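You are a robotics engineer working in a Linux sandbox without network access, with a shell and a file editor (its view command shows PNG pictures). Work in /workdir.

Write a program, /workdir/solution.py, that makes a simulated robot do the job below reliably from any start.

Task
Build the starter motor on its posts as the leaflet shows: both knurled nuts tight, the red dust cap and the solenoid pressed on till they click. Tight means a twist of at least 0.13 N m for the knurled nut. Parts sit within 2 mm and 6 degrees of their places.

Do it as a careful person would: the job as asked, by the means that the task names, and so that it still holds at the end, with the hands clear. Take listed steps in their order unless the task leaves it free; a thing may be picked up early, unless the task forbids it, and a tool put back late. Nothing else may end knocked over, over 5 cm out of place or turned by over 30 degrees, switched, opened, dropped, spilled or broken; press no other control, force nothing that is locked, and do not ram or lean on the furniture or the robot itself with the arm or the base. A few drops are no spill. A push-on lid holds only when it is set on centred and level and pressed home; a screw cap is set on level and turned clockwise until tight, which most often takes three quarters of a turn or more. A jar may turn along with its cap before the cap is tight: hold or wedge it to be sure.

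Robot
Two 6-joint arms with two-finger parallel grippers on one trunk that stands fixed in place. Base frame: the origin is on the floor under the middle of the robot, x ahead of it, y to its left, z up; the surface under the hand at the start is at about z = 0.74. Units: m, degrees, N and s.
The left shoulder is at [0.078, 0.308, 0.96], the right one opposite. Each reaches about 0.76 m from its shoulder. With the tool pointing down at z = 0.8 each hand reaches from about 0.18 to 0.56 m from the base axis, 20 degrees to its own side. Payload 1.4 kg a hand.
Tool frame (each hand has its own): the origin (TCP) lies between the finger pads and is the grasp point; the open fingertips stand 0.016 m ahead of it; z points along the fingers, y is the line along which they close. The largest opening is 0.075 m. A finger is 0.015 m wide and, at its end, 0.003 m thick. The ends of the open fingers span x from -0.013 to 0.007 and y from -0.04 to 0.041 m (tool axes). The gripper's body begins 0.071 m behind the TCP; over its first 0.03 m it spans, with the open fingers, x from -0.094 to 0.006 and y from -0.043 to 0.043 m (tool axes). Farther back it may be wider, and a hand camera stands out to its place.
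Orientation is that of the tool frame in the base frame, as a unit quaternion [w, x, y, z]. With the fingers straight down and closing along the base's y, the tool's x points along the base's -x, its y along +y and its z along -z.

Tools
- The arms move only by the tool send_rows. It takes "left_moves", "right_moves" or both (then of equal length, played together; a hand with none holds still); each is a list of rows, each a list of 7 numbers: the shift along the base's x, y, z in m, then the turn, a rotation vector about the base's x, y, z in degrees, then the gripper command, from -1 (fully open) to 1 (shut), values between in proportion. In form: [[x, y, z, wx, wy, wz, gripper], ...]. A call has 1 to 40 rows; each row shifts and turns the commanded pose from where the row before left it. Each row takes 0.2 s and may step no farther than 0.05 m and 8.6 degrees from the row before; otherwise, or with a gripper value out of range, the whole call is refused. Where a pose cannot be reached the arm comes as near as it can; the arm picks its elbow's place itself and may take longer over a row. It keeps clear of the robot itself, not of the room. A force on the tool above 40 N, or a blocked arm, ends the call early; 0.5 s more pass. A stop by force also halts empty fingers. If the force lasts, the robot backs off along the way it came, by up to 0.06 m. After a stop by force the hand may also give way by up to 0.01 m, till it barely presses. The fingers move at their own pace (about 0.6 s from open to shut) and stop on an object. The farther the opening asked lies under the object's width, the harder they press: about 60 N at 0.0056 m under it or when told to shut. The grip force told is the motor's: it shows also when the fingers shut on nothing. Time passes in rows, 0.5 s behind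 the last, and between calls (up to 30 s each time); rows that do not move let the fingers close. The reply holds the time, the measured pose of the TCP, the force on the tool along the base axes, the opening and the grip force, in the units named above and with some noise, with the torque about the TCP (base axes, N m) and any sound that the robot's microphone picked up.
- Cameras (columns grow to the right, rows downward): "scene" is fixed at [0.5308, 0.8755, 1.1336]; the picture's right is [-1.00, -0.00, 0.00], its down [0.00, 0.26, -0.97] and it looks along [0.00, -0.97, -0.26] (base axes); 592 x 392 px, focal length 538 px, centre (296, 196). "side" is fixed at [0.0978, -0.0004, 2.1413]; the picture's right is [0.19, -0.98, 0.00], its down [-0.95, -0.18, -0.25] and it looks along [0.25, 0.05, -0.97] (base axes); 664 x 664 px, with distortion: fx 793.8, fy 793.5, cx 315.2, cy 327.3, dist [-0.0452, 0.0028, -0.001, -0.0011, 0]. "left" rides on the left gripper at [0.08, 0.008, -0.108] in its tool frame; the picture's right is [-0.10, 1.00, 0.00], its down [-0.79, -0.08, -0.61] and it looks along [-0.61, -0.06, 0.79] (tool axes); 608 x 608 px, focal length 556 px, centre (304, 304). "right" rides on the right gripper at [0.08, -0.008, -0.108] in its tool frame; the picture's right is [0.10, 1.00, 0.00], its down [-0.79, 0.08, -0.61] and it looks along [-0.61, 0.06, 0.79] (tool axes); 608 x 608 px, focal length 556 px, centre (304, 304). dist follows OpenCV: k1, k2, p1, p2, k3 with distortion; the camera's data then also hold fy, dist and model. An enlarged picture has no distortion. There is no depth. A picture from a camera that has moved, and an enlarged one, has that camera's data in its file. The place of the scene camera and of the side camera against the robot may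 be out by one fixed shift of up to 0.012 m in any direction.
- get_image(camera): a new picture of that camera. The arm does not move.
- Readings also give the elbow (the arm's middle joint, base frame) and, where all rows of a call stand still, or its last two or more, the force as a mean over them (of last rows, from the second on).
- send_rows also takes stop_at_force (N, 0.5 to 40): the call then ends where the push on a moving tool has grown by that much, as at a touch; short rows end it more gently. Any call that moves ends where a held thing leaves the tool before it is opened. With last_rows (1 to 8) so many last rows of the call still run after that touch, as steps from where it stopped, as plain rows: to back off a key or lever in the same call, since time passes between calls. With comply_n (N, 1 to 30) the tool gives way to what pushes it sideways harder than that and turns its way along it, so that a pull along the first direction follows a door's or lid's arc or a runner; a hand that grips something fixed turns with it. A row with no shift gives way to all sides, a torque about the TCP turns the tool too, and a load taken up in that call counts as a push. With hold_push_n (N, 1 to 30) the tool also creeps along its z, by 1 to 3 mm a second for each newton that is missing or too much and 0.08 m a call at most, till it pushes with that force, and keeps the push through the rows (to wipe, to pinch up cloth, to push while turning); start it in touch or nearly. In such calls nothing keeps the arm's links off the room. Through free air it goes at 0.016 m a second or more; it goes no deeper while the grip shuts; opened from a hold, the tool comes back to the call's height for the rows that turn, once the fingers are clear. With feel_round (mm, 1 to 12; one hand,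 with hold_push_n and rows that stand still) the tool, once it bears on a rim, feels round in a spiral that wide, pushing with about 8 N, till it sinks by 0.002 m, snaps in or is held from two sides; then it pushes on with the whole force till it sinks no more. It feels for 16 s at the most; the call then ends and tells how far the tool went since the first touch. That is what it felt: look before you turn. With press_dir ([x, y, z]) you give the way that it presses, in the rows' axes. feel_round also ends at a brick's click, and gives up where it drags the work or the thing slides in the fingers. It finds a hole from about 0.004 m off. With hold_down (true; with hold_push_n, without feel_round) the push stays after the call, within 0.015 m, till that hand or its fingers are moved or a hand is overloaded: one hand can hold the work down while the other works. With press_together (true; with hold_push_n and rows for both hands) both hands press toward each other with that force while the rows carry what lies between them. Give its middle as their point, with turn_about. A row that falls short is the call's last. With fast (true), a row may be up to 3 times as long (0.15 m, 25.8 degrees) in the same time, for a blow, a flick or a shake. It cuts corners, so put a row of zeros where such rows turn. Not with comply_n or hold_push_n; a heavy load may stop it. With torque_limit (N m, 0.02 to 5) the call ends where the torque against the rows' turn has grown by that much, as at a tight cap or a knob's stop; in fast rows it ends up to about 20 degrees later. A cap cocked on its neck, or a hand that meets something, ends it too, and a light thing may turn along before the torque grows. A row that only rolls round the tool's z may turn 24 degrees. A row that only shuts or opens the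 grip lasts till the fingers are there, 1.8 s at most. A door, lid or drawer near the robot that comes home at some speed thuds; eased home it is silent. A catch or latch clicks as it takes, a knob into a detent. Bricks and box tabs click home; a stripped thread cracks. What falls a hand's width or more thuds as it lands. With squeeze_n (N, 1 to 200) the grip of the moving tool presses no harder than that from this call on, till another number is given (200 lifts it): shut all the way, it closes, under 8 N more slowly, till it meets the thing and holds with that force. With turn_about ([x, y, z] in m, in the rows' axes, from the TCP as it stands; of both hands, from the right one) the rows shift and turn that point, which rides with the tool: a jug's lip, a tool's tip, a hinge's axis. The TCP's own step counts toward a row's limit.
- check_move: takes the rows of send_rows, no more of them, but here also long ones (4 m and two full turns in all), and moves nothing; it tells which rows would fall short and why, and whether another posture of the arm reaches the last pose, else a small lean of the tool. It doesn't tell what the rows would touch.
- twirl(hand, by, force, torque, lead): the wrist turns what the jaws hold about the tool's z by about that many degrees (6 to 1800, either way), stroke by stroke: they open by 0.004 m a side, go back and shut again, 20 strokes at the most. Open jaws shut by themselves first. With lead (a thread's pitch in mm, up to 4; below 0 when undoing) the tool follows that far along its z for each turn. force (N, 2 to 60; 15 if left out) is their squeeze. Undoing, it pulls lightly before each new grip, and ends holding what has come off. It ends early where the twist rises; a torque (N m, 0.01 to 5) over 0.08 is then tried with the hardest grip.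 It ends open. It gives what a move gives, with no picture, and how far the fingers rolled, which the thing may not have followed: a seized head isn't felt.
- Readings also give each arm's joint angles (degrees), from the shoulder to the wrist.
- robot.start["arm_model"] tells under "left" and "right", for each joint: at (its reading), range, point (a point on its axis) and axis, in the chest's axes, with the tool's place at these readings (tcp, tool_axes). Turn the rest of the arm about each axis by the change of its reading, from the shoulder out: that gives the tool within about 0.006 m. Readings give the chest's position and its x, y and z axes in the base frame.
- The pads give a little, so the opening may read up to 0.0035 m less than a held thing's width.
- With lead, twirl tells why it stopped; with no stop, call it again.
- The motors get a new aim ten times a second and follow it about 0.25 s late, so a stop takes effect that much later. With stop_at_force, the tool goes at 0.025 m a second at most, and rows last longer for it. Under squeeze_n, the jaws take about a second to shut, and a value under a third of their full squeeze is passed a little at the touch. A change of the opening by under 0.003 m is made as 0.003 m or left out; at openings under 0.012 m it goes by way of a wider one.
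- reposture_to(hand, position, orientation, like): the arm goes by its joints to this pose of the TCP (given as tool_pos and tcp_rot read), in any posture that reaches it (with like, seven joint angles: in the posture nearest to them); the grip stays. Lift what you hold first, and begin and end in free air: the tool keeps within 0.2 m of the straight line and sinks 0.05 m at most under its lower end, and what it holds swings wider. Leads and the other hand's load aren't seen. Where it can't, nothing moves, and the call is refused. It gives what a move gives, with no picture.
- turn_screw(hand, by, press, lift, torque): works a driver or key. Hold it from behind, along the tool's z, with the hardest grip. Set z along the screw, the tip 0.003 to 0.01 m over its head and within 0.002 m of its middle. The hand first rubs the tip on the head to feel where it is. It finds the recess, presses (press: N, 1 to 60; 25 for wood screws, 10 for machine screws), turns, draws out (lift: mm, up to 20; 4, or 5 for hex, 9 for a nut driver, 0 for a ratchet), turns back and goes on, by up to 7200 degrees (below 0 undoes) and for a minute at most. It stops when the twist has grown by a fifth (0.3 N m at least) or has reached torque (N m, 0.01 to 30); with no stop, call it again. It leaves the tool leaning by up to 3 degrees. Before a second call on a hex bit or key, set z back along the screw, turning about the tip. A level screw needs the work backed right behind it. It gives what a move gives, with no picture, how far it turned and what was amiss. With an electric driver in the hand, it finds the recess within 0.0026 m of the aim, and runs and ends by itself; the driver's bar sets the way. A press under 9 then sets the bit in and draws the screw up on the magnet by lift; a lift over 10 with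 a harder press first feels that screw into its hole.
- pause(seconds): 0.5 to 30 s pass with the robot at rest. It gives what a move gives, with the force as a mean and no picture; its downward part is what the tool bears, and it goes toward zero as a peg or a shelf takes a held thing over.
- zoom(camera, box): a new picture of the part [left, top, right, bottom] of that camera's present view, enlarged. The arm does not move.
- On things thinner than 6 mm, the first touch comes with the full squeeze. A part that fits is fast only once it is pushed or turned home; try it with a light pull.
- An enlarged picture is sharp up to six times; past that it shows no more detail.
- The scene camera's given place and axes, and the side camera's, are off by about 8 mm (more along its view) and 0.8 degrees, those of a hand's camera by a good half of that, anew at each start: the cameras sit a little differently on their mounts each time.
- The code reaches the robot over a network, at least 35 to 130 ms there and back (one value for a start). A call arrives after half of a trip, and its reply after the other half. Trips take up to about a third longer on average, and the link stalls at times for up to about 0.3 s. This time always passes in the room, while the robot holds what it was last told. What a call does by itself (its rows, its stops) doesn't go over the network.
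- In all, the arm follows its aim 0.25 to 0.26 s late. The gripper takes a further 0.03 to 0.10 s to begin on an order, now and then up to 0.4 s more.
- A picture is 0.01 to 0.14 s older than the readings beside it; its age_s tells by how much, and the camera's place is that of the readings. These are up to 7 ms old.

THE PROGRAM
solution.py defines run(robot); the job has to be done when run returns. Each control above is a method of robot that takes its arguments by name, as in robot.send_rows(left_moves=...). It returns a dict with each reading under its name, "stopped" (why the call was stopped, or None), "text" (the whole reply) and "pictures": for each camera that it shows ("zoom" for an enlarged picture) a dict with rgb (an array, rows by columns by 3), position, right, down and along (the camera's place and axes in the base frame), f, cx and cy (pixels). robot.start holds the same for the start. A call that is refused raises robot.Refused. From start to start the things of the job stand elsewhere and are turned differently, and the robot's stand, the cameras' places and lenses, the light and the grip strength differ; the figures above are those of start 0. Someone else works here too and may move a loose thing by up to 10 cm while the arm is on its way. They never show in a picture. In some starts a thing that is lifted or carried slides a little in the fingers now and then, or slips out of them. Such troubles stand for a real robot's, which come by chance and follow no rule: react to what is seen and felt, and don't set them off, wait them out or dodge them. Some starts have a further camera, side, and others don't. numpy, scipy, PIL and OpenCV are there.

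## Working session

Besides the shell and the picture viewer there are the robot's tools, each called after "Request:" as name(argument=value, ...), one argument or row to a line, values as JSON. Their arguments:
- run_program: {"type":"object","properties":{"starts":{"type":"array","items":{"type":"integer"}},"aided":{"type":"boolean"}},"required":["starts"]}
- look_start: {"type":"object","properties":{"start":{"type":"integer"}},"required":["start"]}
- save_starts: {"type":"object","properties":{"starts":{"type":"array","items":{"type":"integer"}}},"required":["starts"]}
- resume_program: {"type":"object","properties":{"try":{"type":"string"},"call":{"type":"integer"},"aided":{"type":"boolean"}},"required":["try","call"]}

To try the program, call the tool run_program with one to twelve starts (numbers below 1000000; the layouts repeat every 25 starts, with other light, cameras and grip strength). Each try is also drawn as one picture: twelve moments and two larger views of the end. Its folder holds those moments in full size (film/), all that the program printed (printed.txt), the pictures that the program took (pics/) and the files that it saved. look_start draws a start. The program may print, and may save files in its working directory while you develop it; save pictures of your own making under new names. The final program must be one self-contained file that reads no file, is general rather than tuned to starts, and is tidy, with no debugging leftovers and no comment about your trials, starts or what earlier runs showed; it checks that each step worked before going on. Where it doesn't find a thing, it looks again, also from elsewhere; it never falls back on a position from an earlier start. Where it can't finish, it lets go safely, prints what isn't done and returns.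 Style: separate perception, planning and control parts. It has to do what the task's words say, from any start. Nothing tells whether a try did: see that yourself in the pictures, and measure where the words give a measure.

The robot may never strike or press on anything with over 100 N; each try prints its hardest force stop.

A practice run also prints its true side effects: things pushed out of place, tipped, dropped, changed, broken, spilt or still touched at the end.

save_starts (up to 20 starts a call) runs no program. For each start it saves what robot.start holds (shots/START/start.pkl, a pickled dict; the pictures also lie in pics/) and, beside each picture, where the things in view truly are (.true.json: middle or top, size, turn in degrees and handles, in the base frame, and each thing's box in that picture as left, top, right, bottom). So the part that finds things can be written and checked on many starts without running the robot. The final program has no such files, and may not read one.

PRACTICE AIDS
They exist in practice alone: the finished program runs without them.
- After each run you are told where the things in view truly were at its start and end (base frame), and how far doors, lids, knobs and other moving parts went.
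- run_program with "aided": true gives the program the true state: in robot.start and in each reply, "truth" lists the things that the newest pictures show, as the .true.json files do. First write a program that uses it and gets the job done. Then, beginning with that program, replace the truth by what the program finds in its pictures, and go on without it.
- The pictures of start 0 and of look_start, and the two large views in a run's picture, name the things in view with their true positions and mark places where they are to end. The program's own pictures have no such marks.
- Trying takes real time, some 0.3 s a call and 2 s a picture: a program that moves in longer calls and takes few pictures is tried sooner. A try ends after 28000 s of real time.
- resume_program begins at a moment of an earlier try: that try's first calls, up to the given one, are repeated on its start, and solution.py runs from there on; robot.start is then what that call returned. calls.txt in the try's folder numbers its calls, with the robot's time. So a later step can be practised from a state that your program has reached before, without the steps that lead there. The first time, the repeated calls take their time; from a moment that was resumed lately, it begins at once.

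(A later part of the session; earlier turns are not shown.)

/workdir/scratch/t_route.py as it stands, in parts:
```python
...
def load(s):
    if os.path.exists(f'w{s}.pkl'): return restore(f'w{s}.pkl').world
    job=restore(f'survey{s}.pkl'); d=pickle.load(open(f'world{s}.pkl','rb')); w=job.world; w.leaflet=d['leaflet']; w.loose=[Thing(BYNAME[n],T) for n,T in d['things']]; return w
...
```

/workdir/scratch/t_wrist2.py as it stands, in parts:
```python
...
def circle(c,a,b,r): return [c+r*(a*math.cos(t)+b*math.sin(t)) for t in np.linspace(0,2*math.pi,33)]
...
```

```bash
cd /workdir; awk '$2>400 && $2<640' runs/046_start59/calls.txt | awk '{printf "%s:%s:%s  ", $1,$2,substr($4,1,6)}'; echo; ls runs/046_start59/pics | tr '\n' ' ' | cut -c1-6000
```

```text
234:400.8:send_r  235:401.8:send_r  236:402.7:send_r  237:411.8:send_r  238:413.2:send_r  239:414.8:send_r  240:416.2:send_r  241:419.3:send_r  242:419.3:get_im  243:419.4:zoom  244:421.8:send_r  245:422.7:send_r  246:422.8:get_im  247:422.9:zoom  248:424.3:send_r  249:424.4:get_im  250:424.5:zoom  251:425.9:send_r  252:426.9:send_r  253:428.0:send_r  254:428.1:get_im  255:428.2:zoom  256:429.6:send_r  257:430.5:send_r  258:430.6:get_im  259:430.7:zoom  260:432.5:send_r  261:434.1:send_r  262:434.1:zoom  263:434.2:zoom  264:454.2:send_r  265:457.3:send_r  266:457.3:zoom  267:459.1:send_r  268:462.3:send_r  269:463.7:send_r  270:464.6:send_r  271:467.2:send_r  272:468.2:send_r  273:469.6:send_r  274:471.7:send_r  275:472.9:send_r  276:473.7:repost  277:477.3:send_r  278:478.6:send_r  279:482.7:send_r  280:482.7:get_im  281:484.7:send_r  282:484.8:get_im  283:486.8:send_r  284:486.9:get_im  285:491.1:send_r  286:492.4:send_r  287:495.3:send_r  288:495.3:zoom  289:497.5:send_r  290:497.6:zoom  291:530.4:send_r  292:534.0:send_r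  293:534.0:get_im  294:535.1:send_r  295:536.6:send_r  296:540.0:send_r  297:543.8:send_r  298:543.9:get_im  299:547.5:send_r  300:550.2:send_r  301:550.2:get_im  302:554.7:send_r  303:554.7:get_im  304:558.1:send_r  305:558.2:get_im  306:560.0:send_r  307:560.1:get_im  308:562.5:send_r  309:562.6:get_im  310:568.8:send_r  311:568.8:get_im  312:571.0:send_r  313:571.1:get_im  314:576.5:send_r  315:576.5:get_im  316:580.9:send_r  317:580.9:get_im  318:583.5:send_r  319:583.6:get_im  320:586.2:send_r  321:586.3:get_im  322:588.5:send_r  323:588.6:get_im  324:591.6:send_r  325:591.7:get_im  326:595.7:send_r  327:595.8:get_im  328:599.2:send_r  329:601.4:send_r  330:601.5:get_im  331:604.1:send_r  332:604.1:get_im  333:607.2:send_r  334:607.2:get_im  335:611.1:send_r  336:611.1:get_im  337:615.9:send_r  338:616.0:get_im  339:620.3:send_r  340:622.1:send_r  341:622.2:get_im  342:624.8:send_r  343:624.9:get_im  344:631.6:send_r  345:631.6:get_im  346:634.3:send_r  347:634.4:get_im  348:637.2:send_r  349:637.3:get_im  
000_left.json 000_left.png 000_right.json 000_right.png 000_scene.json 000_scene.png 000_side.json 000_side.png 003_left.json 003_left.png 006_left.json 006_left.png 008_left.json 008_left.png 012_right.json 012_right.png 015_right.json 015_right.png 017_right.json 017_right.png 020_right.json 020_right.png 022_right.json 022_right.png 026_left.json 026_left.png 029_left.json 029_left.png 031_left.json 031_left.png 034_left.json 034_left.png 038_right.json 038_right.png 040_right.json 040_right.png 043_right.json 043_right.png 047_left.json 047_left.png 049_left.json 049_left.png 052_left.json 052_left.png 055_left.json 055_left.png 059_zoom.json 059_zoom.png 075_right.json 075_right.png 076_zoom.json 076_zoom.png 080_right.json 080_right.png 081_zoom.json 081_zoom.png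 089_right.json 089_right.png 090_zoom.json 090_zoom.png 094_zoom.json 094_zoom.png 102_right.json 102_right.png 105_right.json 105_right.png 106_zoom.json 106_zoom.png 109_right.json 109_right.png 110_zoom.json 110_zoom.png 113_right.json 113_right.png 114_zoom.json 114_zoom.png 117_right.json 117_right.png 118_zoom.json 118_zoom.png 121_right.json 121_right.png 122_zoom.json 122_zoom.png 126_zoom.json 126_zoom.png 139_left.json 139_left.png 145_left.json 145_left.png 146_zoom.json 146_zoom.png 149_left.json 149_left.png 150_zoom.json 150_zoom.png 157_left.json 157_left.png 158_zoom.json 158_zoom.png 162_zoom.json 162_zoom.png 171_left.json 171_left.png 176_left.json 176_left.png 177_zoom.json 177_zoom.png 180_left.json 180_left.png 181_zoom.json 181_zoom.png 188_left.json 188_left.png 189_zoom.json 189_zoom.png 194_zoom.json 194_zoom.png 207_right.json 207_right.png 213_right.json 213_right.png 214_zoom.json 214_zoom.png 216_right.json 216_right.png 217_zoom.json 217_zoom.png 220_right.json 220_right.png 221_zoom.json 221_zoom.png 226_right.json 226_right.png 227_zoom.json 227_zoom.png 229_right.json 229_right.png 230_zoom.json 230_zoom.png 233_zoom.json 233_zoom.png 234_zoom.json 234_zoom.png 238_zoom.json 238_zoom.png 255_zoom.json 255_zoom.png 277_left.json 277_left.png 278_zoom.json 278_zoom.png 281_left.json 281_left.png 282_zoom.json 282_zoom.png 284_left.json 284_left.png 285_zoom.json 285_zoom.png 289_left.json 289_left.png 290_zoom.json 290_zoom.png 293_left.json 293_left.png 294_zoom.json 294_zoom.png 298_zoom.json 298_zoom.png 299_zoom.json 299_zoom.png 303_zoom.json 303_zoom.png 318_left.json 318_left.png 320_left.json 320_left.png 322_left.json 322_left.png 326_zoom.json 326_zoom.png 328_zoom.json 328_zoom.png 332_left.json 332_left.png 337_right.json 337_right.png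 340_left.json 340_left.png 342_left.json 342_left.png 344_left.json 344_left.png 347_left.json 347_left.png 349_left.json 349_left.png 351_left.json 351_left.png 353_left.json 353_left.png 355_left.json 355_left.png 357_left.json 357_left.png 359_left.json 359_left.png 361_left.json 361_left.png 363_left.json 363_left.png 366_left.json 366_left.png 368_left.json 368_left.png 371_right.json 371_right.png 373_right.json 373_right.png 375_right.json 375_right.png 377_right.json 377_right.png 379_right.json 379_right.png 382_left.json 382_left.png 385_left.json 385_left.png 387_left.json 387_left.png 389_left.json 389_left.png 391_left.json 391_left.png 396_zoom.json 396_zoom.png 410_zoom.json 410_zoom.png 416_left.json 416_left.png 418_left.json 418_left.png 420_left.json 420_left.png 423_zoom.json 423_zoom.png 438_zoom.json 438_zoom.png 443_left.json 443_left.png 445_left.json 445_left.png 447_left.json 447_left.png 449_zoom.json 449_zoom.png 452_zoom.json 452_zoom.png 462_zoom.json 462_zoom.png 467_left.json 467_left.png 469_left.json 469_left.png 471_left.json 471_left.png 473_zoom.json 473_zoom.png 475_zoom.json 475_zoom.png 478_zoom.json 478_zoom.png 480_zoom.json 480_zoom.png 484_zoom.json 484_zoom.png 490_right.json 490_right.png 492_right.json 492_right.png 494_right.json 494_right.png 496_zoom.json 496_zoom.png 498_zoom.json 498_zoom.png 500_zoom.json 500_zoom.png 503_zoom.json 503_zoom.png 522_zoom.json 522_zoom.png 525_zoom.json 525_zoom.png 543_zoom.json 543_zoom.png 547_zoom.json 547_zoom.png 561_zoom.json 561_zoom.png 565_right.json 565_right.png 567_right.json 567_right.png 569_right.json 569_right.png 571_zoom.json 571_zoom.png 573_zoom.json 573_zoom.png 576_zoom.json 576_zoom.png 
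```

```bash
cd /workdir; cat src/p_job.py
```

```text
from o_insertion import *

ATTEMPTS, SEARCHES = 20, 6
SEAT_SIGHTS = (0, 0.7), (50, 0.55), (-40, 0.85), (-50, 0.5), (30, 0.8)


class Job:
    """Builds the motor step by step, and tries again where something goes wrong."""

    def __init__(self, robot):
        self.robot = robot
        self.calibration = Calibration(robot.start)
        self.world = World(self.calibration.bench())
        self.rig = Rig(robot, self.calibration)
        self.sight = Sight(robot, self.rig, self.calibration, self.world)
        self.mover = Mover(self.rig, self.calibration, self.world)
        self.scout = Scout(self)
        self.last_seen, self.nuts_tight = {}, False
        self.seat_sights = itertools.cycle(SEAT_SIGHTS)

    def holder(self):
        return next((hand for hand in HANDS if self.rig.arms[hand].load), None)

    def way_to_fetch(self, step):
        """The first move for the handiest loose part of a step's kind, or else for another that is in its way."""
        world = self.world
        things = [thing for thing in world.loose if thing.kind is step.kind]
        things = [thing for thing in things if world.on_motor(thing.middle)] or things
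        plans = [next_transfer(Site(Setting(world, thing), thing.T), step) for thing in things]
        transfer = min(plans, key=lambda plan: plan[1])[0]
        for thing in things:
            if transfer is None and not world.on_motor(thing.middle) and thing.score > CLEAR_CREDIT:
                transfer = awkward_move(world, thing, step)
        if transfer is None:
            world.doubt(things[0])
            raise Lost(step.kind, things[0].middle, "can't be gripped where it seems to lie")
        return transfer

    def plan(self, step, direct):
        """The next move toward doing a step. Unless it may be direct, a held part is set down first."""
        if hand := self.holder():
            here = InHand(self.world, hand, self.rig.arms[hand].load)
            transfer = (here.setting.thing.kind is step.kind and next_transfer(here, step, direct)[0]) or way_down(here)
            if transfer is None:
                raise Stuck(f"there is no way to set the {here.setting.thing.kind.name} down")
        else:
            transfer = self.way_to_fetch(step)
        note("==", kind=transfer.target.thing.kind.name, hand=transfer.hand, cost=round(transfer.cost, 1), tilt=transfer.target.grips.tilt[transfer.give.index], lift=transfer.give.lift, direct=bool(transfer.target.step))
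        return transfer

    def perform(self, skill):
        """Runs a skill. The pose of the hand at which one has failed is shunned from then on."""
        try:
            return skill.run()
        except Stuck:
            self.world.failed_tools.append((skill.hand, skill.planned))
            raise

    def look_at_seat(self, step):
        """Views of a step's seat from both hands, each time from other places."""
        kind, views, (aside, steepness) = step.kind, [], next(self.seat_sights)
        points = apply(self.world.seat(step), np.array([heading(a) * kind.shape.girth * 0.8 + EZ * kind.height for a in range(0, 360, 45)]))
        for hand in HANDS:
            def preference(lines):
                length = np.linalg.norm(lines, axis=1)
                return 4 * length + np.abs(lines[:, 2] / length + steepness) + lines @ heading(SIDE[hand] * (90 + aside)) / length

            self.mover.park(other(hand))
            if self.mover.look_from(hand, points, (0.2, 0.25, 0.31), preference, self.world.motor()):
                views += self.sight.seat_views([hand], step)
        return views

    def check_seat(self, step, views):
        """Books a part as built if the views show it on its seat, and as loose if they show it near there."""
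        world, kind, seat = self.world, step.kind, self.world.seat(step)
        if kind is NUT:
            seat = shifted(seat, EZ * (NutInsertion.THREAD - step.seat[2]) * MM)
        self.last_seen[kind] = seat[:3, 3]
        for again in (False, True):
            views = self.look_at_seat(step) if again or not views else views
            fit = self.sight.measure_seated(kind, seat, views)
            seen = any(view.anchored for view in views) and fit.score > 0.45 + 0.1 * (kind is PLANET) and credit_for(kind, fit, views, world.motor()) > 0.25
            note("after", views, [(kind.shape, fit.seen_at), (world.motor_shape(), [world.bench] * 2)], fit=fit, moved=motion_between(seat, fit.T, seat[:3, 3]), anchors=np.array([v.anchor_score for v in views]), paint=round(painted(kind, fit, views, world.motor()), 2))
            if seen and is_seated(kind, fit.T, seat):
                world.built.append(Thing(kind, inv(world.bench) @ (fit.T if kind in LOOSELY_SEATED else seat)))
                if kind is PLANET:
                    world.turn_carrier(wrap(yaw_of(world.built[-1].middle), CARRIER.period))
                return True
        if seen:
            world.loose.append(Thing(kind, fit.T))
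        return False

    def recover(self, trouble):
        """Takes both hands back into free air after a trouble."""
        note("TROUBLE", trouble=trouble)
        print(f"Trying again, since {trouble}.")
        if isinstance(trouble, Lost):
            self.last_seen[trouble.kind] = trouble.where
        try:
            for hand, arm in self.rig.arms.items():
                if arm.grip > 0.99 and not arm.load:
                    self.rig.let_go(hand, arm.width + 10 * MM)
                self.mover.back_out(hand)
            if isinstance(trouble, NoWay):
                with contextlib.suppress(NoWay):
                    self.mover.park_both()
        except Stuck as further:
            self.recover(further)

    def is_missing(self, kind):
        known = self.world.built + self.world.loose + [arm.load for arm in self.rig.arms.values() if arm.load]
        return sum(thing.kind is kind for thing in known) < sum(step.kind is kind for step in STEPS)

    def find_again(self, step):
        """Looks for a lost part. Tells whether it has turned up on its seat."""
        where = self.last_seen.get(step.kind)
        if where is not None and np.linalg.norm((where - self.world.seat(step)[:3, 3])[:2]) < 0.03 and self.check_seat(step, []):
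            return True
        if self.is_missing(step.kind):
            self.scout.search(step.kind, where)
        return False

    def build(self, step):
        """Puts a part on its seat, by way of the board where it has to be gripped anew."""
        kind, world, failures, searches = step.kind, self.world, 0, 0
        world.failed_tools = []
        for _ in range(ATTEMPTS):
            searches += self.is_missing(kind)
            if searches > SEARCHES:
                break
            try:
                for lost in [lost for lost in self.last_seen if lost is not kind and self.is_missing(lost)]:
                    self.scout.search(lost, self.last_seen.pop(lost))
                if self.is_missing(kind) and self.find_again(step):
                    return
                transfer = self.plan(step, direct=failures < 2)
                if not self.holder():
                    failures = 0
                    self.perform(Picking(self, transfer))
                if transfer.target.step is None:
                    self.perform(SettingDown(self, transfer))
                elif self.check_seat(step, self.perform(INSERTIONS.get(kind, Insertion)(self, transfer))):
                    return
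            except Stuck as trouble:
                failures += 1 + isinstance(trouble, BadGrip)
                self.recover(trouble)
        raise Stuck(f"the {kind.name} could not be put in its place")

    def set_carrier(self):
        """Turns the carrier back to its place, where putting on the planets has moved it."""
        for attempt in range(7):
            try:
                self.sight.measure_planets(self.look_at_seat(*steps_of(CARRIER)))
                if abs(self.world.carrier_turn) < 3.5 + 0.3 * attempt:
                    return
                self.perform(Nudging(self))
            except Stuck as trouble:
                self.recover(trouble)
        if abs(self.world.carrier_turn) > 6:
            raise Stuck("the planet carrier could not be turned to its place")

    def tighten(self):
        """Runs both nuts down before either is pulled tight, so that the bracket stays level."""
        far, near = zip(steps_of(NUT), [thing for thing in self.world.built if thing.kind is NUT])
        for (step, nut), tight in ((far, False), (near, True), (far, True)):
            self.world.failed_tools = []
            for _ in range(8):
                try:
                    self.perform(Tightening(self, step, nut, tight))
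                    break
                except Stuck as trouble:
                    self.recover(trouble)
            else:
                raise Stuck("a nut could not be tightened")
        self.nuts_tight = True

    def prepare(self):
        self.scout.calibrate(view_of(self.robot.start["pictures"]["scene"]))
        self.scout.survey([step.kind for step in STEPS])

    def assemble(self):
        for step in STEPS[len(self.world.built):]:
            self.build(step)
            if step is steps_of(PLANET)[-1]:
                self.set_carrier()
            if step is steps_of(NUT)[-1]:
                self.tighten()

    def stand_clear(self):
        """Sets down whatever is still held, and parks both hands."""
        for _ in range(4):
            try:
                if hand := self.holder():
                    transfer = way_down(InHand(self.world, hand, self.rig.arms[hand].load))
                    if transfer:
                        self.perform(SettingDown(self, transfer))
                self.mover.park_both()
                return
            except Stuck as trouble:
                self.recover(trouble)

    def left_to_do(self):
        return [f"fit the {step.kind.name}" for step in STEPS[len(self.world.built):]] + ["tighten the nuts"] * (not self.nuts_tight)


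def run(robot):
    job = Job(robot)
    try:
        job.prepare()
        job.assemble()
    except Stuck as trouble:
        print(f"Stopped, since {trouble}. Not done: {', '.join(job.left_to_do())}.")
    else:
        print("The starter motor is built.")
    job.stand_clear()
```

```bash
cd /workdir; cat src/o_insertion.py
```

```text
from n_handling import *


class Insertion(Placing):
    """Takes a held part down onto its seat, watched by both hands' cameras. Heights are in mm above the board."""

    def __init__(self, job, transfer):
        super().__init__(job, transfer)
        self.step = self.site.step
        self.gate = self.step.gates[0]
        self.last = self.step.seat[2] + self.give.lift / MM
        self.watchers, self.steady, self.base_turns = [self.hand], False, [0]
        self.least_opening = self.give.opening

    @property
    def seat(self):
        """The seat, right under the middle of the tight spot that is next."""
        drift = self.world.drift(self.step, self.gate.height + self.gate.lead)
        return shifted(self.world.bench @ seat_pose(self.step), drift * self.gate.on_base)

    def tool_at(self, height):
        return raised(self.tool_for(self.world.leaning(self.step, self.seat)), EZ * (height - self.step.seat[2]) * MM)

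    def offset(self, lead=0):
        """Where a point on the part's axis is: its miss across, and the height of the foot."""
        point = apply(inv(self.seat) @ self.tool @ self.load.T, EZ * lead * MM) / MM
        return point + EZ * (self.step.seat[2] - lead)

    @property
    def height(self):
        return self.offset()[2]

    def point(self, height):
        return self.seat[:3, 3] + EZ * (height - self.step.seat[2]) * MM

    def look(self, height):
        """Measures the part against the motor."""
        views, load = self.sight.motor_views(self.watchers, self.point(height)), self.load
        fit = self.sight.measure_load(self.hand, views, self.steady)
        if self.step.base:
            self.sight.measure_built(self.world.built_part(self.step.base), views, self.base_turns)
        note("load", views, [(load.kind.shape, fit.seen_at), (self.world.motor_shape(), [self.world.bench] * 2)], fit=fit,
             anchors=np.array([v.anchor_score for v in views]), moved=motion_between(self.tool @ load.T, fit.T, fit.T[:3, 3]))
        if not any(view.anchored for view in views):
            raise Stuck("the motor can't be made out")
        if fit.score > 0.4:
            load.T, load.score, self.steady = inv(self.tool) @ fit.T, fit.score, True
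        elif fit.count > 20:
            raise Stuck(f"the {load.kind.name} can't be made out in the hand")

    def check_way(self):
        """Makes sure that the hand still has room on the way down, with the part lying in it as it does."""
        tools = np.array([self.tool_at(height) for height in np.linspace(self.gate.height + 3, self.last, 5)])
        width = self.load.width
        room = self.site.others.clearance(tools, width, np.r_[[width] * 4, self.least_opening], enough=MM)
        if room.min() < -1.2 * MM or solve_joints(self.hand, tools)[1].min() < 1.5:
            raise BadGrip(f"the {self.load.kind.name} has shifted in the hand")

    def align(self, above, aside):
        """Brings the part to a height over the next tight spot, so placed that the shoulder alone will swing it in."""
        height, lead, play, _ = self.gate
        rig, hand, dropped = self.rig, self.hand, self.last > height + 1
        if self.height > above + 10:
            rig.go_straight(hand, self.tool_at(above + 5), 0.008, rest=2, free=True)
        across = max((0.45 if dropped else 0.55) * play, 0.35)
        tolerances = across, across, min(above - height - 1, 1.6), 2.0, 2.0, 1.5 if self.step.kind.period else 10
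        for attempt in range(4 if dropped else 3):
            self.look(height + lead)
            self.check_way()
            sink = jacobian(hand, rig.joints(hand), self.point(height + lead))[:3, 1]
            goal = raised(self.tool_at(above), (sink / sink[2] * [1, 1, 0] * (above - height) * (not dropped) + aside) * MM)
            point = apply(self.load.T, EZ * lead * MM)
            note("miss", miss=rig.miss(hand, goal, point, tolerances) * in_metres(tolerances), foot=self.offset(lead))
            if rig.is_within(hand, goal, point, np.multiply(tolerances, 1.25 + 0.15 * attempt)):
                break
            rig.settle(hand, goal, point, tolerances, 7 if dropped else 5)

    def swing_down(self, depth, strain=0.7):
        """Lowers the part with the shoulder alone, until it is at a depth or bears on something."""
        rig, arm = self.rig, self.arm
        for _ in range(5):
            sink = jacobian(self.hand, rig.joints(self.hand), self.point(self.height))[2, 1]
            if self.height < depth + 1 or (arm.way[1] > 0 and arm.strain[1] > strain):
                break
            rig.step_joints(self.hand, SHOULDER_JOINT * min(self.height - depth, 6) * MM / -sink, rest=1)
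            note("swing", foot=self.offset(), strain=arm.strain)
        return self.height < depth + 1.4

    def wiggle(self, push, radius):
        """Bears down lightly and circles about the seat's axis."""
        self.arm.push, centre = push, self.tool_at(self.height)
        circle = [raised(centre, heading(a) * radius * MM * min(a / 270, 1, (900 - a) / 180)) for a in range(45, 901, 45)]
        self.rig.follow(self.hand, circle, rest=1)
        self.arm.push = 0.0
        note("wiggle", foot=self.offset(), strain=self.arm.strain)

    def enter(self, gate, depth):
        """Takes the part through a tight spot, feeling round for it where it does not go in at once."""
        self.gate = gate
        above = max(np.clip(self.height, gate.height + 2, gate.height + 3), self.last)
        for attempt, aside in enumerate((0 * EX, 0 * EX, EY, -EY, -EX, EX)):
            self.align(above, aside * gate.play)
            if self.last > gate.height + 1 or self.goes_in(depth, attempt):
                return
            self.rig.go_straight(self.hand, self.tool_at(above + 1), 0.004, rest=1)
            self.steady = False
        raise Stuck(f"the {self.load.kind.name} does not go in")

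    def goes_in(self, depth, attempt):
        if not self.swing_down(depth):
            self.wiggle(min(1.5 + attempt, 4), min(2 + 0.7 * attempt, 4))
        return self.height < depth + 1.4

    def lower(self):
        """Lets the part down where it is guided."""
        if self.last >= self.step.gates[-1].height - 2.5:
            return
        enough = self.last + (2.5 if self.give.lift else 1.0)
        if self.height > enough + 3:
            self.rig.go_straight(self.hand, self.tool_at(self.last), 0.005, rest=1)
            note("down", foot=self.offset(), strain=self.arm.strain)
        for push in (1.5, 3):
            if self.height > enough and not self.swing_down(enough - 1.5):
                self.wiggle(push, 1.5)
        if self.height > max(self.last, self.step.seat[2] + self.step.slide) + 3.5:
            raise Stuck(f"the {self.load.kind.name} does not go down")

    def approach(self):
        hand, kind, first = self.hand, self.step.kind, self.gate.height
        hover, lowest = self.tool_at(first + 12), self.tool_at(self.last)
        sweep = np.array([raised(hover, self.give.carry), hover, lowest, raised(lowest, self.give.way)])
        self.mover.go_to(hand, sweep[0])
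        self.mover.make_room(hand, sweep[:2])
        if np.linalg.norm(self.give.carry) > 0.03:
            self.sight.anchor(self.sight.picture(hand, self.point(first + 30), 0.12))
            self.rig.settle(hand, sweep[0], EZ * 12 * MM, (1.5, 1.5, 4, 1.2, 1.2, 2.5), 3)
        self.arm.exit = [tool[:3, 3] for tool in sweep[1::-1]]
        self.rig.go_straight(hand, hover, 0.012, rest=2, free=True)
        points = [heading(a) * kind.shape.girth + EZ * z for a in range(0, 360, 45) for z in (0.003, kind.height / 2)]
        self.watchers = self.mover.watch(hand, self.point(first + 3) + np.array(points), self.tool_at(first + 3), sweep)

    def descend(self):
        gates = self.step.gates
        for gate, floor in zip(gates, [gate.height + 2 for gate in gates[1:]] + [self.last]):
            if self.height > gate.height - 1 and self.last < gate.height + 4:
                self.enter(gate, max(gate.height - 3.5, floor, self.last))
        self.lower()

    def run(self):
        """Returns views of the seat after the hand has left it."""
        self.approach()
        self.descend()
        self.let_go(self.give.opening)
        self.withdraw(self.give.way)
        return self.sight.seat_views(self.watchers, self.step)


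class PlanetInsertion(Insertion):
    """A planet is let go once it is seen to have caught its pin, since the ring's rim stops the fingers there."""

    def __init__(self, job, transfer):
        super().__init__(job, transfer)
        self.rim, self.pin = self.step.gates
        self.last, self.least_opening, self.stalls = self.pin.height - 2, self.load.width, 0

    def look(self, height):
        super().look(height)
        fingertips = apply(inv(self.load.T), gripper_points(np.array([self.arm.width]))[0])[:, 2].min() / MM
        self.last = max(self.rim.height - fingertips, self.pin.height - 2.5)

    def check_way(self):
        if self.last > self.pin.height - 0.7 or self.stalls > 3:
            raise BadGrip("the planet gear lies too deep in the hand")
        super().check_way()

    def has_caught(self):
        self.steady = False
        self.look(self.pin.height)
        x, y, height = self.offset()
        tilt = angle_between((self.tool @ self.load.T)[:3, 2], self.world.leaning(self.step, self.seat)[:3, 2])
        note("caught?", foot=self.offset(), tilt=tilt, last=self.last)
        centred = self.steady and self.load.score > 0.5 and math.hypot(x, y) < 1.0
        caught = centred and height < self.pin.height - 0.7 and tilt < 7
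        self.stalls += centred and not caught
        return caught

    def turn_carrier(self):
        """Cranks the carrier round to its place by the pin that the planet has caught. Tells whether it still has it."""
        for _ in range(5 * (self.world.count_built(PLANET) < 2)):
            error = self.world.carrier_turn
            if abs(error) < 3:
                break
            by = np.clip(-error, -15, 15)
            arm = self.seat[:3, 3] - self.world.bench[:3, 3]
            goal = raised(self.tool_at(self.last + 0.3), turn(EZ, by + 1.5 * np.sign(by)) @ arm - arm)
            self.rig.settle(self.hand, goal, self.load.T[:3, 3], (0.5, 0.5, 0.7, 3, 3, 10))
            self.base_turns = np.linspace(0, 1.2 * by, 5)
            caught, self.base_turns = self.has_caught(), [0]
            note("crank", before=error, after=self.world.carrier_turn)
            if not caught:
                return False
        return True

    def descend(self):
        for attempt in range(16):
            self.gate = self.rim if self.height > self.rim.height - 0.5 else self.pin
            above = self.gate.height + 2.5
            if self.height < above - 1.3:
                self.rig.go_straight(self.hand, raised(self.tool, EZ * (above - self.height) * MM), 0.004, rest=1)
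            self.align(above, heading(137 * attempt) * 0.35 * (attempt > 3))
            self.swing_down(self.pin.height + 2 if self.gate is self.rim else self.last - 1, strain=0.45)
            if self.height < self.pin.height + 0.2 and self.has_caught() and self.turn_carrier():
                return
        raise Stuck("the planet gear does not catch its pin")


class PressFit(Insertion):
    """A part that is pressed on till it clicks."""

    def goes_in(self, depth, attempt):
        if not self.swing_down(depth - 2.5):
            self.wiggle(2 + attempt / 2, 2)
        return self.height < depth - 1

    def slide_down(self):
        """Lets the part down until only its catch holds it up."""
        seat = self.step.seat[2]
        for _ in range(4):
            if self.height > seat + 4:
                self.rig.go_straight(self.hand, self.tool_at(max(min(self.height, seat + 6), self.height - 12)), 0.005, rest=1)
                note("down", foot=self.offset(), strain=self.arm.strain)
            self.swing_down(seat)
            if self.height < seat + 4:
                return
            self.wiggle(3, 1.5)

    def lower(self):
        rig, hand, arm, seat = self.rig, self.hand, self.arm, self.step.seat[2]
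        rig.heard = ""
        self.slide_down()
        for push in range(3, 37, 3):
            before = self.offset()
            if "snap" in rig.heard:
                break
            if push == 9:
                rig.play({hand: [arm.aim]}, squeeze_n=max(self.load.kind.squeeze, 40))
            arm.push = push
            rig.play({hand: [arm.aim]}, pace=0.2, rest=1)
            note("press", push=push, foot=self.offset(), strain=arm.strain, F=rig.reply[hand + "_wrist_force"], heard=rig.heard)
            if np.linalg.norm(self.offset() - before) > 9 or math.hypot(*self.offset()[:2]) > 4 + 0.2 * push:
                break
        arm.push = 0.0
        rig.play({hand: [arm.aim]}, pace=0.3, rest=1)
        if "snap" not in rig.heard:
            self.look(seat + 5)
            if self.height > seat + 0.7:
                raise Stuck(f"the {self.load.kind.name} has not clicked")


class NutInsertion(Insertion):
    """A nut is set on the end of its stud, where the thread begins."""

    THREAD = 164.5

    def goes_in(self, depth, attempt):
        if not self.swing_down(self.THREAD):
            self.wiggle(min(1.5 + attempt, 4), min(1.5 + 0.7 * attempt, 4))
        return self.height < self.THREAD + 2

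    def lower(self):
        pass


INSERTIONS = {PLANET: PlanetInsertion, CAP: PressFit, SOLENOID: PressFit, NUT: NutInsertion}


class Nudging(Skill):
    """Turns the carrier toward its place, by pushing a planet round with one fingertip."""

    def __init__(self, job):
        self.sense = -np.sign(job.world.carrier_turn)
        self.nudge = best_nudge(job.world, self.sense)
        if self.nudge is None:
            raise Stuck("there is no way to turn the planet carrier")
        super().__init__(job, self.nudge.hand)
        self.planned, self.watchers = self.nudge.tool, [self.hand]
        self.centre = apply(self.world.bench, PLANET_SET.middle * EZ)
        self.point = apply(inv(self.planned), self.centre)

    def left_to_turn(self):
        self.sight.measure_planets(self.sight.motor_views(self.watchers, self.centre))
        return -self.sense * self.world.carrier_turn

    def approach(self):
        rig, hand, way = self.rig, self.hand, self.nudge.way
        sweep = np.array([raised(self.planned, way), self.planned])
        self.mover.make_room(hand, sweep)
        self.mover.go_to(hand, sweep[0], self.nudge.opening)
        points = self.centre + np.array([heading(a) * 17 + EZ * 5 for a in range(0, 360, 45)]) * MM
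        self.watchers = self.mover.watch(hand, points, self.planned, sweep)
        self.arm.exit = [sweep[0, :3, 3]]
        for goal in (raised(self.planned, unit(way) * 12 * MM), raised(self.planned, unit(way) * 6 * MM), self.planned):
            self.left_to_turn()
            rig.go_straight(hand, goal, 0.006, rest=2, free=True)
            rig.settle(hand, goal, self.point, (0.8, 0.8, 0.9, 2, 2, 1.5), 5)

    def run(self):
        rig, hand, ahead, way = self.rig, self.hand, self.nudge.ahead, self.nudge.way
        self.approach()
        for _ in range(10):
            left = self.left_to_turn()
            pushed = motion_between(self.planned, self.tool, self.centre)[:3] @ ahead
            note("nudge", left=left, pushed=pushed / MM)
            if left < 2 or pushed > NUDGE_SLACK + 5 * MM:
                break
            pushed += np.clip(0.6 * math.radians(left) * PIN_CIRCLE, 0.6, 1.2) * MM
            rig.settle(hand, raised(self.planned, ahead * pushed), self.point, (0.45, 0.45, 0.9, 2, 2, 1.5), 3)
        rig.go_straight(hand, raised(self.tool, unit(way) * 3 * MM - ahead * 2 * MM), 0.004, rest=1)
        self.withdraw(way)


class Tightening(Skill):
    """Turns a nut down its stud, in strokes about the stud's axis. Heights are in mm above the nut's seat."""

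    PITCH, CLEAR, TIGHT = 1.0, 0.15, 0.18

    def __init__(self, job, step, nut, tight):
        self.seat, self.nut, self.tight = job.world.seat(step), nut, tight
        self.axis = np.r_[self.seat[:2, 3], job.world.board_top]
        plan = best_stroke(job.world, self.axis, nut)
        if plan is None:
            raise Stuck("there is no way to turn the nut")
        hand, self.stroke, self.entry = plan
        super().__init__(job, hand)
        self.watchers, self.height, self.at, self.planned = [hand], 0.0, self.entry, self.stroke[len(self.stroke) // 2]

    def tools(self, rows, lift=0.0):
        return raised(self.stroke[rows], np.multiply.outer(self.height + lift, EZ * MM))

    def look(self):
        views = self.sight.motor_views(self.watchers, apply(self.world.bench, self.nut.middle), without=self.nut)
        fit = self.sight.measure_nut(self.nut, views)
        note("nut", views, [(NUT.shape, fit.seen_at)], fit=fit, moved=motion_between(self.seat, fit.T, self.seat[:3, 3]), anchors=np.array([v.anchor_score for v in views]))
        if fit.score > 0.5 and any(view.anchored for view in views):
            self.height = (fit.T[2, 3] - self.seat[2, 3]) / MM
            self.nut.T = inv(self.world.bench) @ shifted(self.seat, EZ * self.height * MM)

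    def swing(self, to, lift=0.0, **options):
        """Turns the hand to a pose of the stroke, rising on the way by lift."""
        if to != self.at:
            rows = [*range(self.at, to, 4 if to > self.at else -4)[1:], to]
            self.rig.follow(self.hand, self.tools(rows, lift * (np.array(rows) != to)), pace=3.0, fast=True, rest=1, **options)
            self.at = to

    def take_hold(self, squeeze):
        self.swing(0, lift=3, free=True)
        self.rig.settle(self.hand, self.tools(0), EZ * 12 * MM, (2.2, 2.2, 1.3, 3, 3, 5), 4)
        self.rig.shut(self.hand, squeeze)
        if abs(self.arm.width - 16.6 * MM) > 2 * MM:
            raise Stuck("the grip has missed the nut")

    def turn(self, rows):
        """Turns the nut on by some poses of the stroke. Tells the twist there, beyond that of a nut that runs free."""
        to = min(self.at + rows, len(self.stroke) - 1)
        self.height -= (to - self.at) * STROKE_STEP / 360 * self.PITCH
        self.swing(to)
        twist = self.rig.reply[self.hand + "_torque"][2]
        note("turn", at=to, h=round(self.height, 2), w=self.arm.width, T=twist, s6=round(self.arm.strain[5], 2), heard=self.rig.heard)
        return twist - np.median(self.arm.free_twists or [0.04])

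    def end_stroke(self, look):
        self.let_go(NUT_OPENING)
        if look:
            self.swing(0, lift=3, free=True)
            self.look()

    def approach(self):
        above = raised(self.stroke[self.entry], EZ * NUT_HEADROOM)
        sweep = np.r_[self.stroke[::6], self.stroke[-1:], above[None]]
        self.mover.make_room(self.hand, sweep)
        self.mover.go_to(self.hand, above, NUT_OPENING)
        points = self.seat[:3, 3] + np.array([heading(a) * 10 + EZ * z for a in range(0, 360, 45) for z in (2, 11)]) * MM
        self.watchers = self.mover.watch(self.hand, points, self.stroke[0], sweep)
        self.look()
        self.rig.settle(self.hand, above, EZ * 12 * MM, (2.5, 2.5, 5, 3, 3, 5), 3)
        self.arm.exit = [above[:3, 3]]
        self.rig.go_straight(self.hand, self.tools(self.entry), 0.012, rest=2, free=True)

    def run_down(self):
        """Spins the nut in whole strokes with a light grip, until it is just clear of its seat."""
        seen = self.height
        for stroke in range(48):
            rows = int((self.height - self.CLEAR) / self.PITCH * 360 / STROKE_STEP)
            if rows < 12:
                return
            self.take_hold(10 + 5 * (stroke // 16))
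            self.turn(rows)
            self.arm.free_twists.append(self.rig.reply[self.hand + "_torque"][2])
            look = stroke % 4 == 3 or rows <= self.at
            self.end_stroke(look)
            if stroke % 12 == 11:
                if self.height > seen - 0.5:
                    break
                seen = self.height
        raise Stuck("the nut does not run down its stud")

    def pull_tight(self):
        """Turns the nut in short steps until the twist has risen, and then on until the jaws have slipped round it."""
        for stroke in range(8):
            self.take_hold(32 + 7 * (stroke // 3))
            twists = []
            while self.at < len(self.stroke) - 1 and max(twists[:-3], default=0) < self.TIGHT:
                twists.append(self.turn(3))
            self.end_stroke(look=True)
            if max(twists[:-2], default=0) >= self.TIGHT and self.height < 0.8:
                return
        raise Stuck("the nut does not get tight")

    def run(self):
        self.approach()
        self.run_down()
        if self.tight:
            self.pull_tight()
        self.swing(self.entry, lift=3, free=True)
        self.rig.go_straight(self.hand, raised(self.stroke[self.entry], EZ * NUT_HEADROOM), 0.012)
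        self.arm.exit = []
```

```bash
cd /workdir; cat tools/montage.py; P=runs/046_start59/pics; python3 tools/montage.py /tmp/m1.png 4 0.6 $P/277_left.png $P/278_zoom.png $P/289_left.png $P/290_zoom.png $P/293_left.png $P/298_zoom.png $P/299_zoom.png $P/303_zoom.png $P/318_left.png $P/320_left.png $P/322_left.png $P/326_zoom.png; cat $P/303_zoom.json
```

```text
import sys, cv2, numpy as np
def montage(files, cols, out, scale=1.0, labels=None):
    ims=[cv2.imread(f) if isinstance(f,str) else f for f in files]
    ims=[(i if i is not None else np.zeros((10,10,3),np.uint8)) for i in ims]
    ims=[cv2.resize(i,None,fx=scale,fy=scale,interpolation=cv2.INTER_AREA if scale<1 else cv2.INTER_CUBIC) for i in ims]
    h=max(i.shape[0] for i in ims); w=max(i.shape[1] for i in ims)
    rows=(len(ims)+cols-1)//cols
    M=np.zeros((rows*h,cols*w,3),np.uint8)
    for k,i in enumerate(ims):
        r,c=divmod(k,cols); M[r*h:r*h+i.shape[0],c*w:c*w+i.shape[1]]=i
        lab=labels[k] if labels else (files[k][-28:] if isinstance(files[k],str) else '')
        cv2.putText(M,lab,(c*w+3,r*h+13),0,0.45,(0,255,255),1)
    cv2.imwrite(out,M)
if __name__=='__main__':
    montage(sys.argv[4:],int(sys.argv[2]),sys.argv[1],float(sys.argv[3]))
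{"position": [0.5598, -0.1534, 0.9352], "right": [-0.7824, -0.3868, -0.4882], "down": [-0.6227, 0.5068, 0.5962], "along": [0.0168, 0.7704, -0.6374], "f": 2225.1, "cx": 302.8, "cy": 811.2, "age_s": 0.025}
```

View /tmp/m1.png

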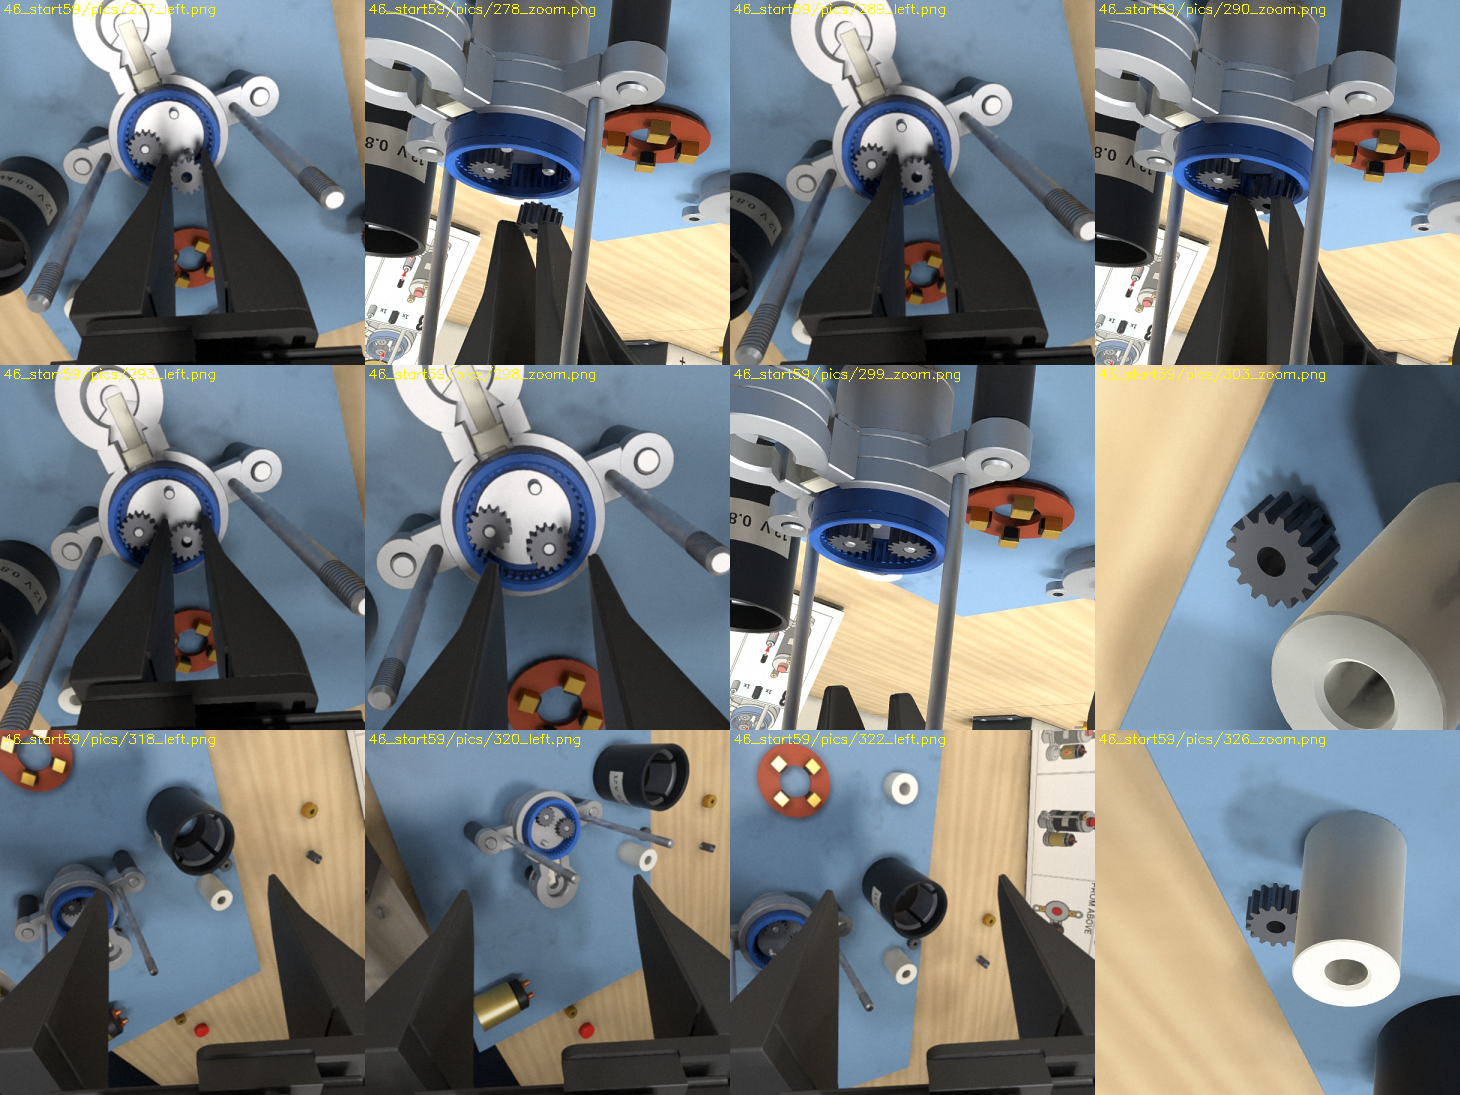

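```bash
cd /workdir; P=runs/046_start59/pics; cat > /tmp/ov.py <<'E'
import json,cv2,numpy as np,sys
P='/workdir/runs/046_start59/pics/'
out=[]
for n in sys.argv[1:]:
    im=cv2.imread(P+n+'.png'); c=json.load(open(P+n+'.json'))
    R=np.array([c['right'],c['down'],c['along']]); 
    for p,col in (((0.427,0.055,0.82),(0,0,255)),((0.548,0.073,0.80),(0,255,0)),((0.587,-0.008,0.757),(255,0,255))):
        q=R@(np.array(p)-c['position'])
        if q[2]>0: cv2.circle(im,(int(c['cx']+c['f']*q[0]/q[2]),int(c['cy']+c['f']*q[1]/q[2])),9,col,2)
    cv2.imwrite('/tmp/o_'+n+'.png',im)
E
L="293_left 303_zoom 318_left 320_left 322_left 326_zoom 328_zoom 332_left 337_right 340_left 342_left 344_left"; python3 /tmp/ov.py $L; python3 tools/montage.py /tmp/m1.png 4 0.6 $(for n in $L; do echo /tmp/o_$n.png; done)
```

```text
(no output)
```

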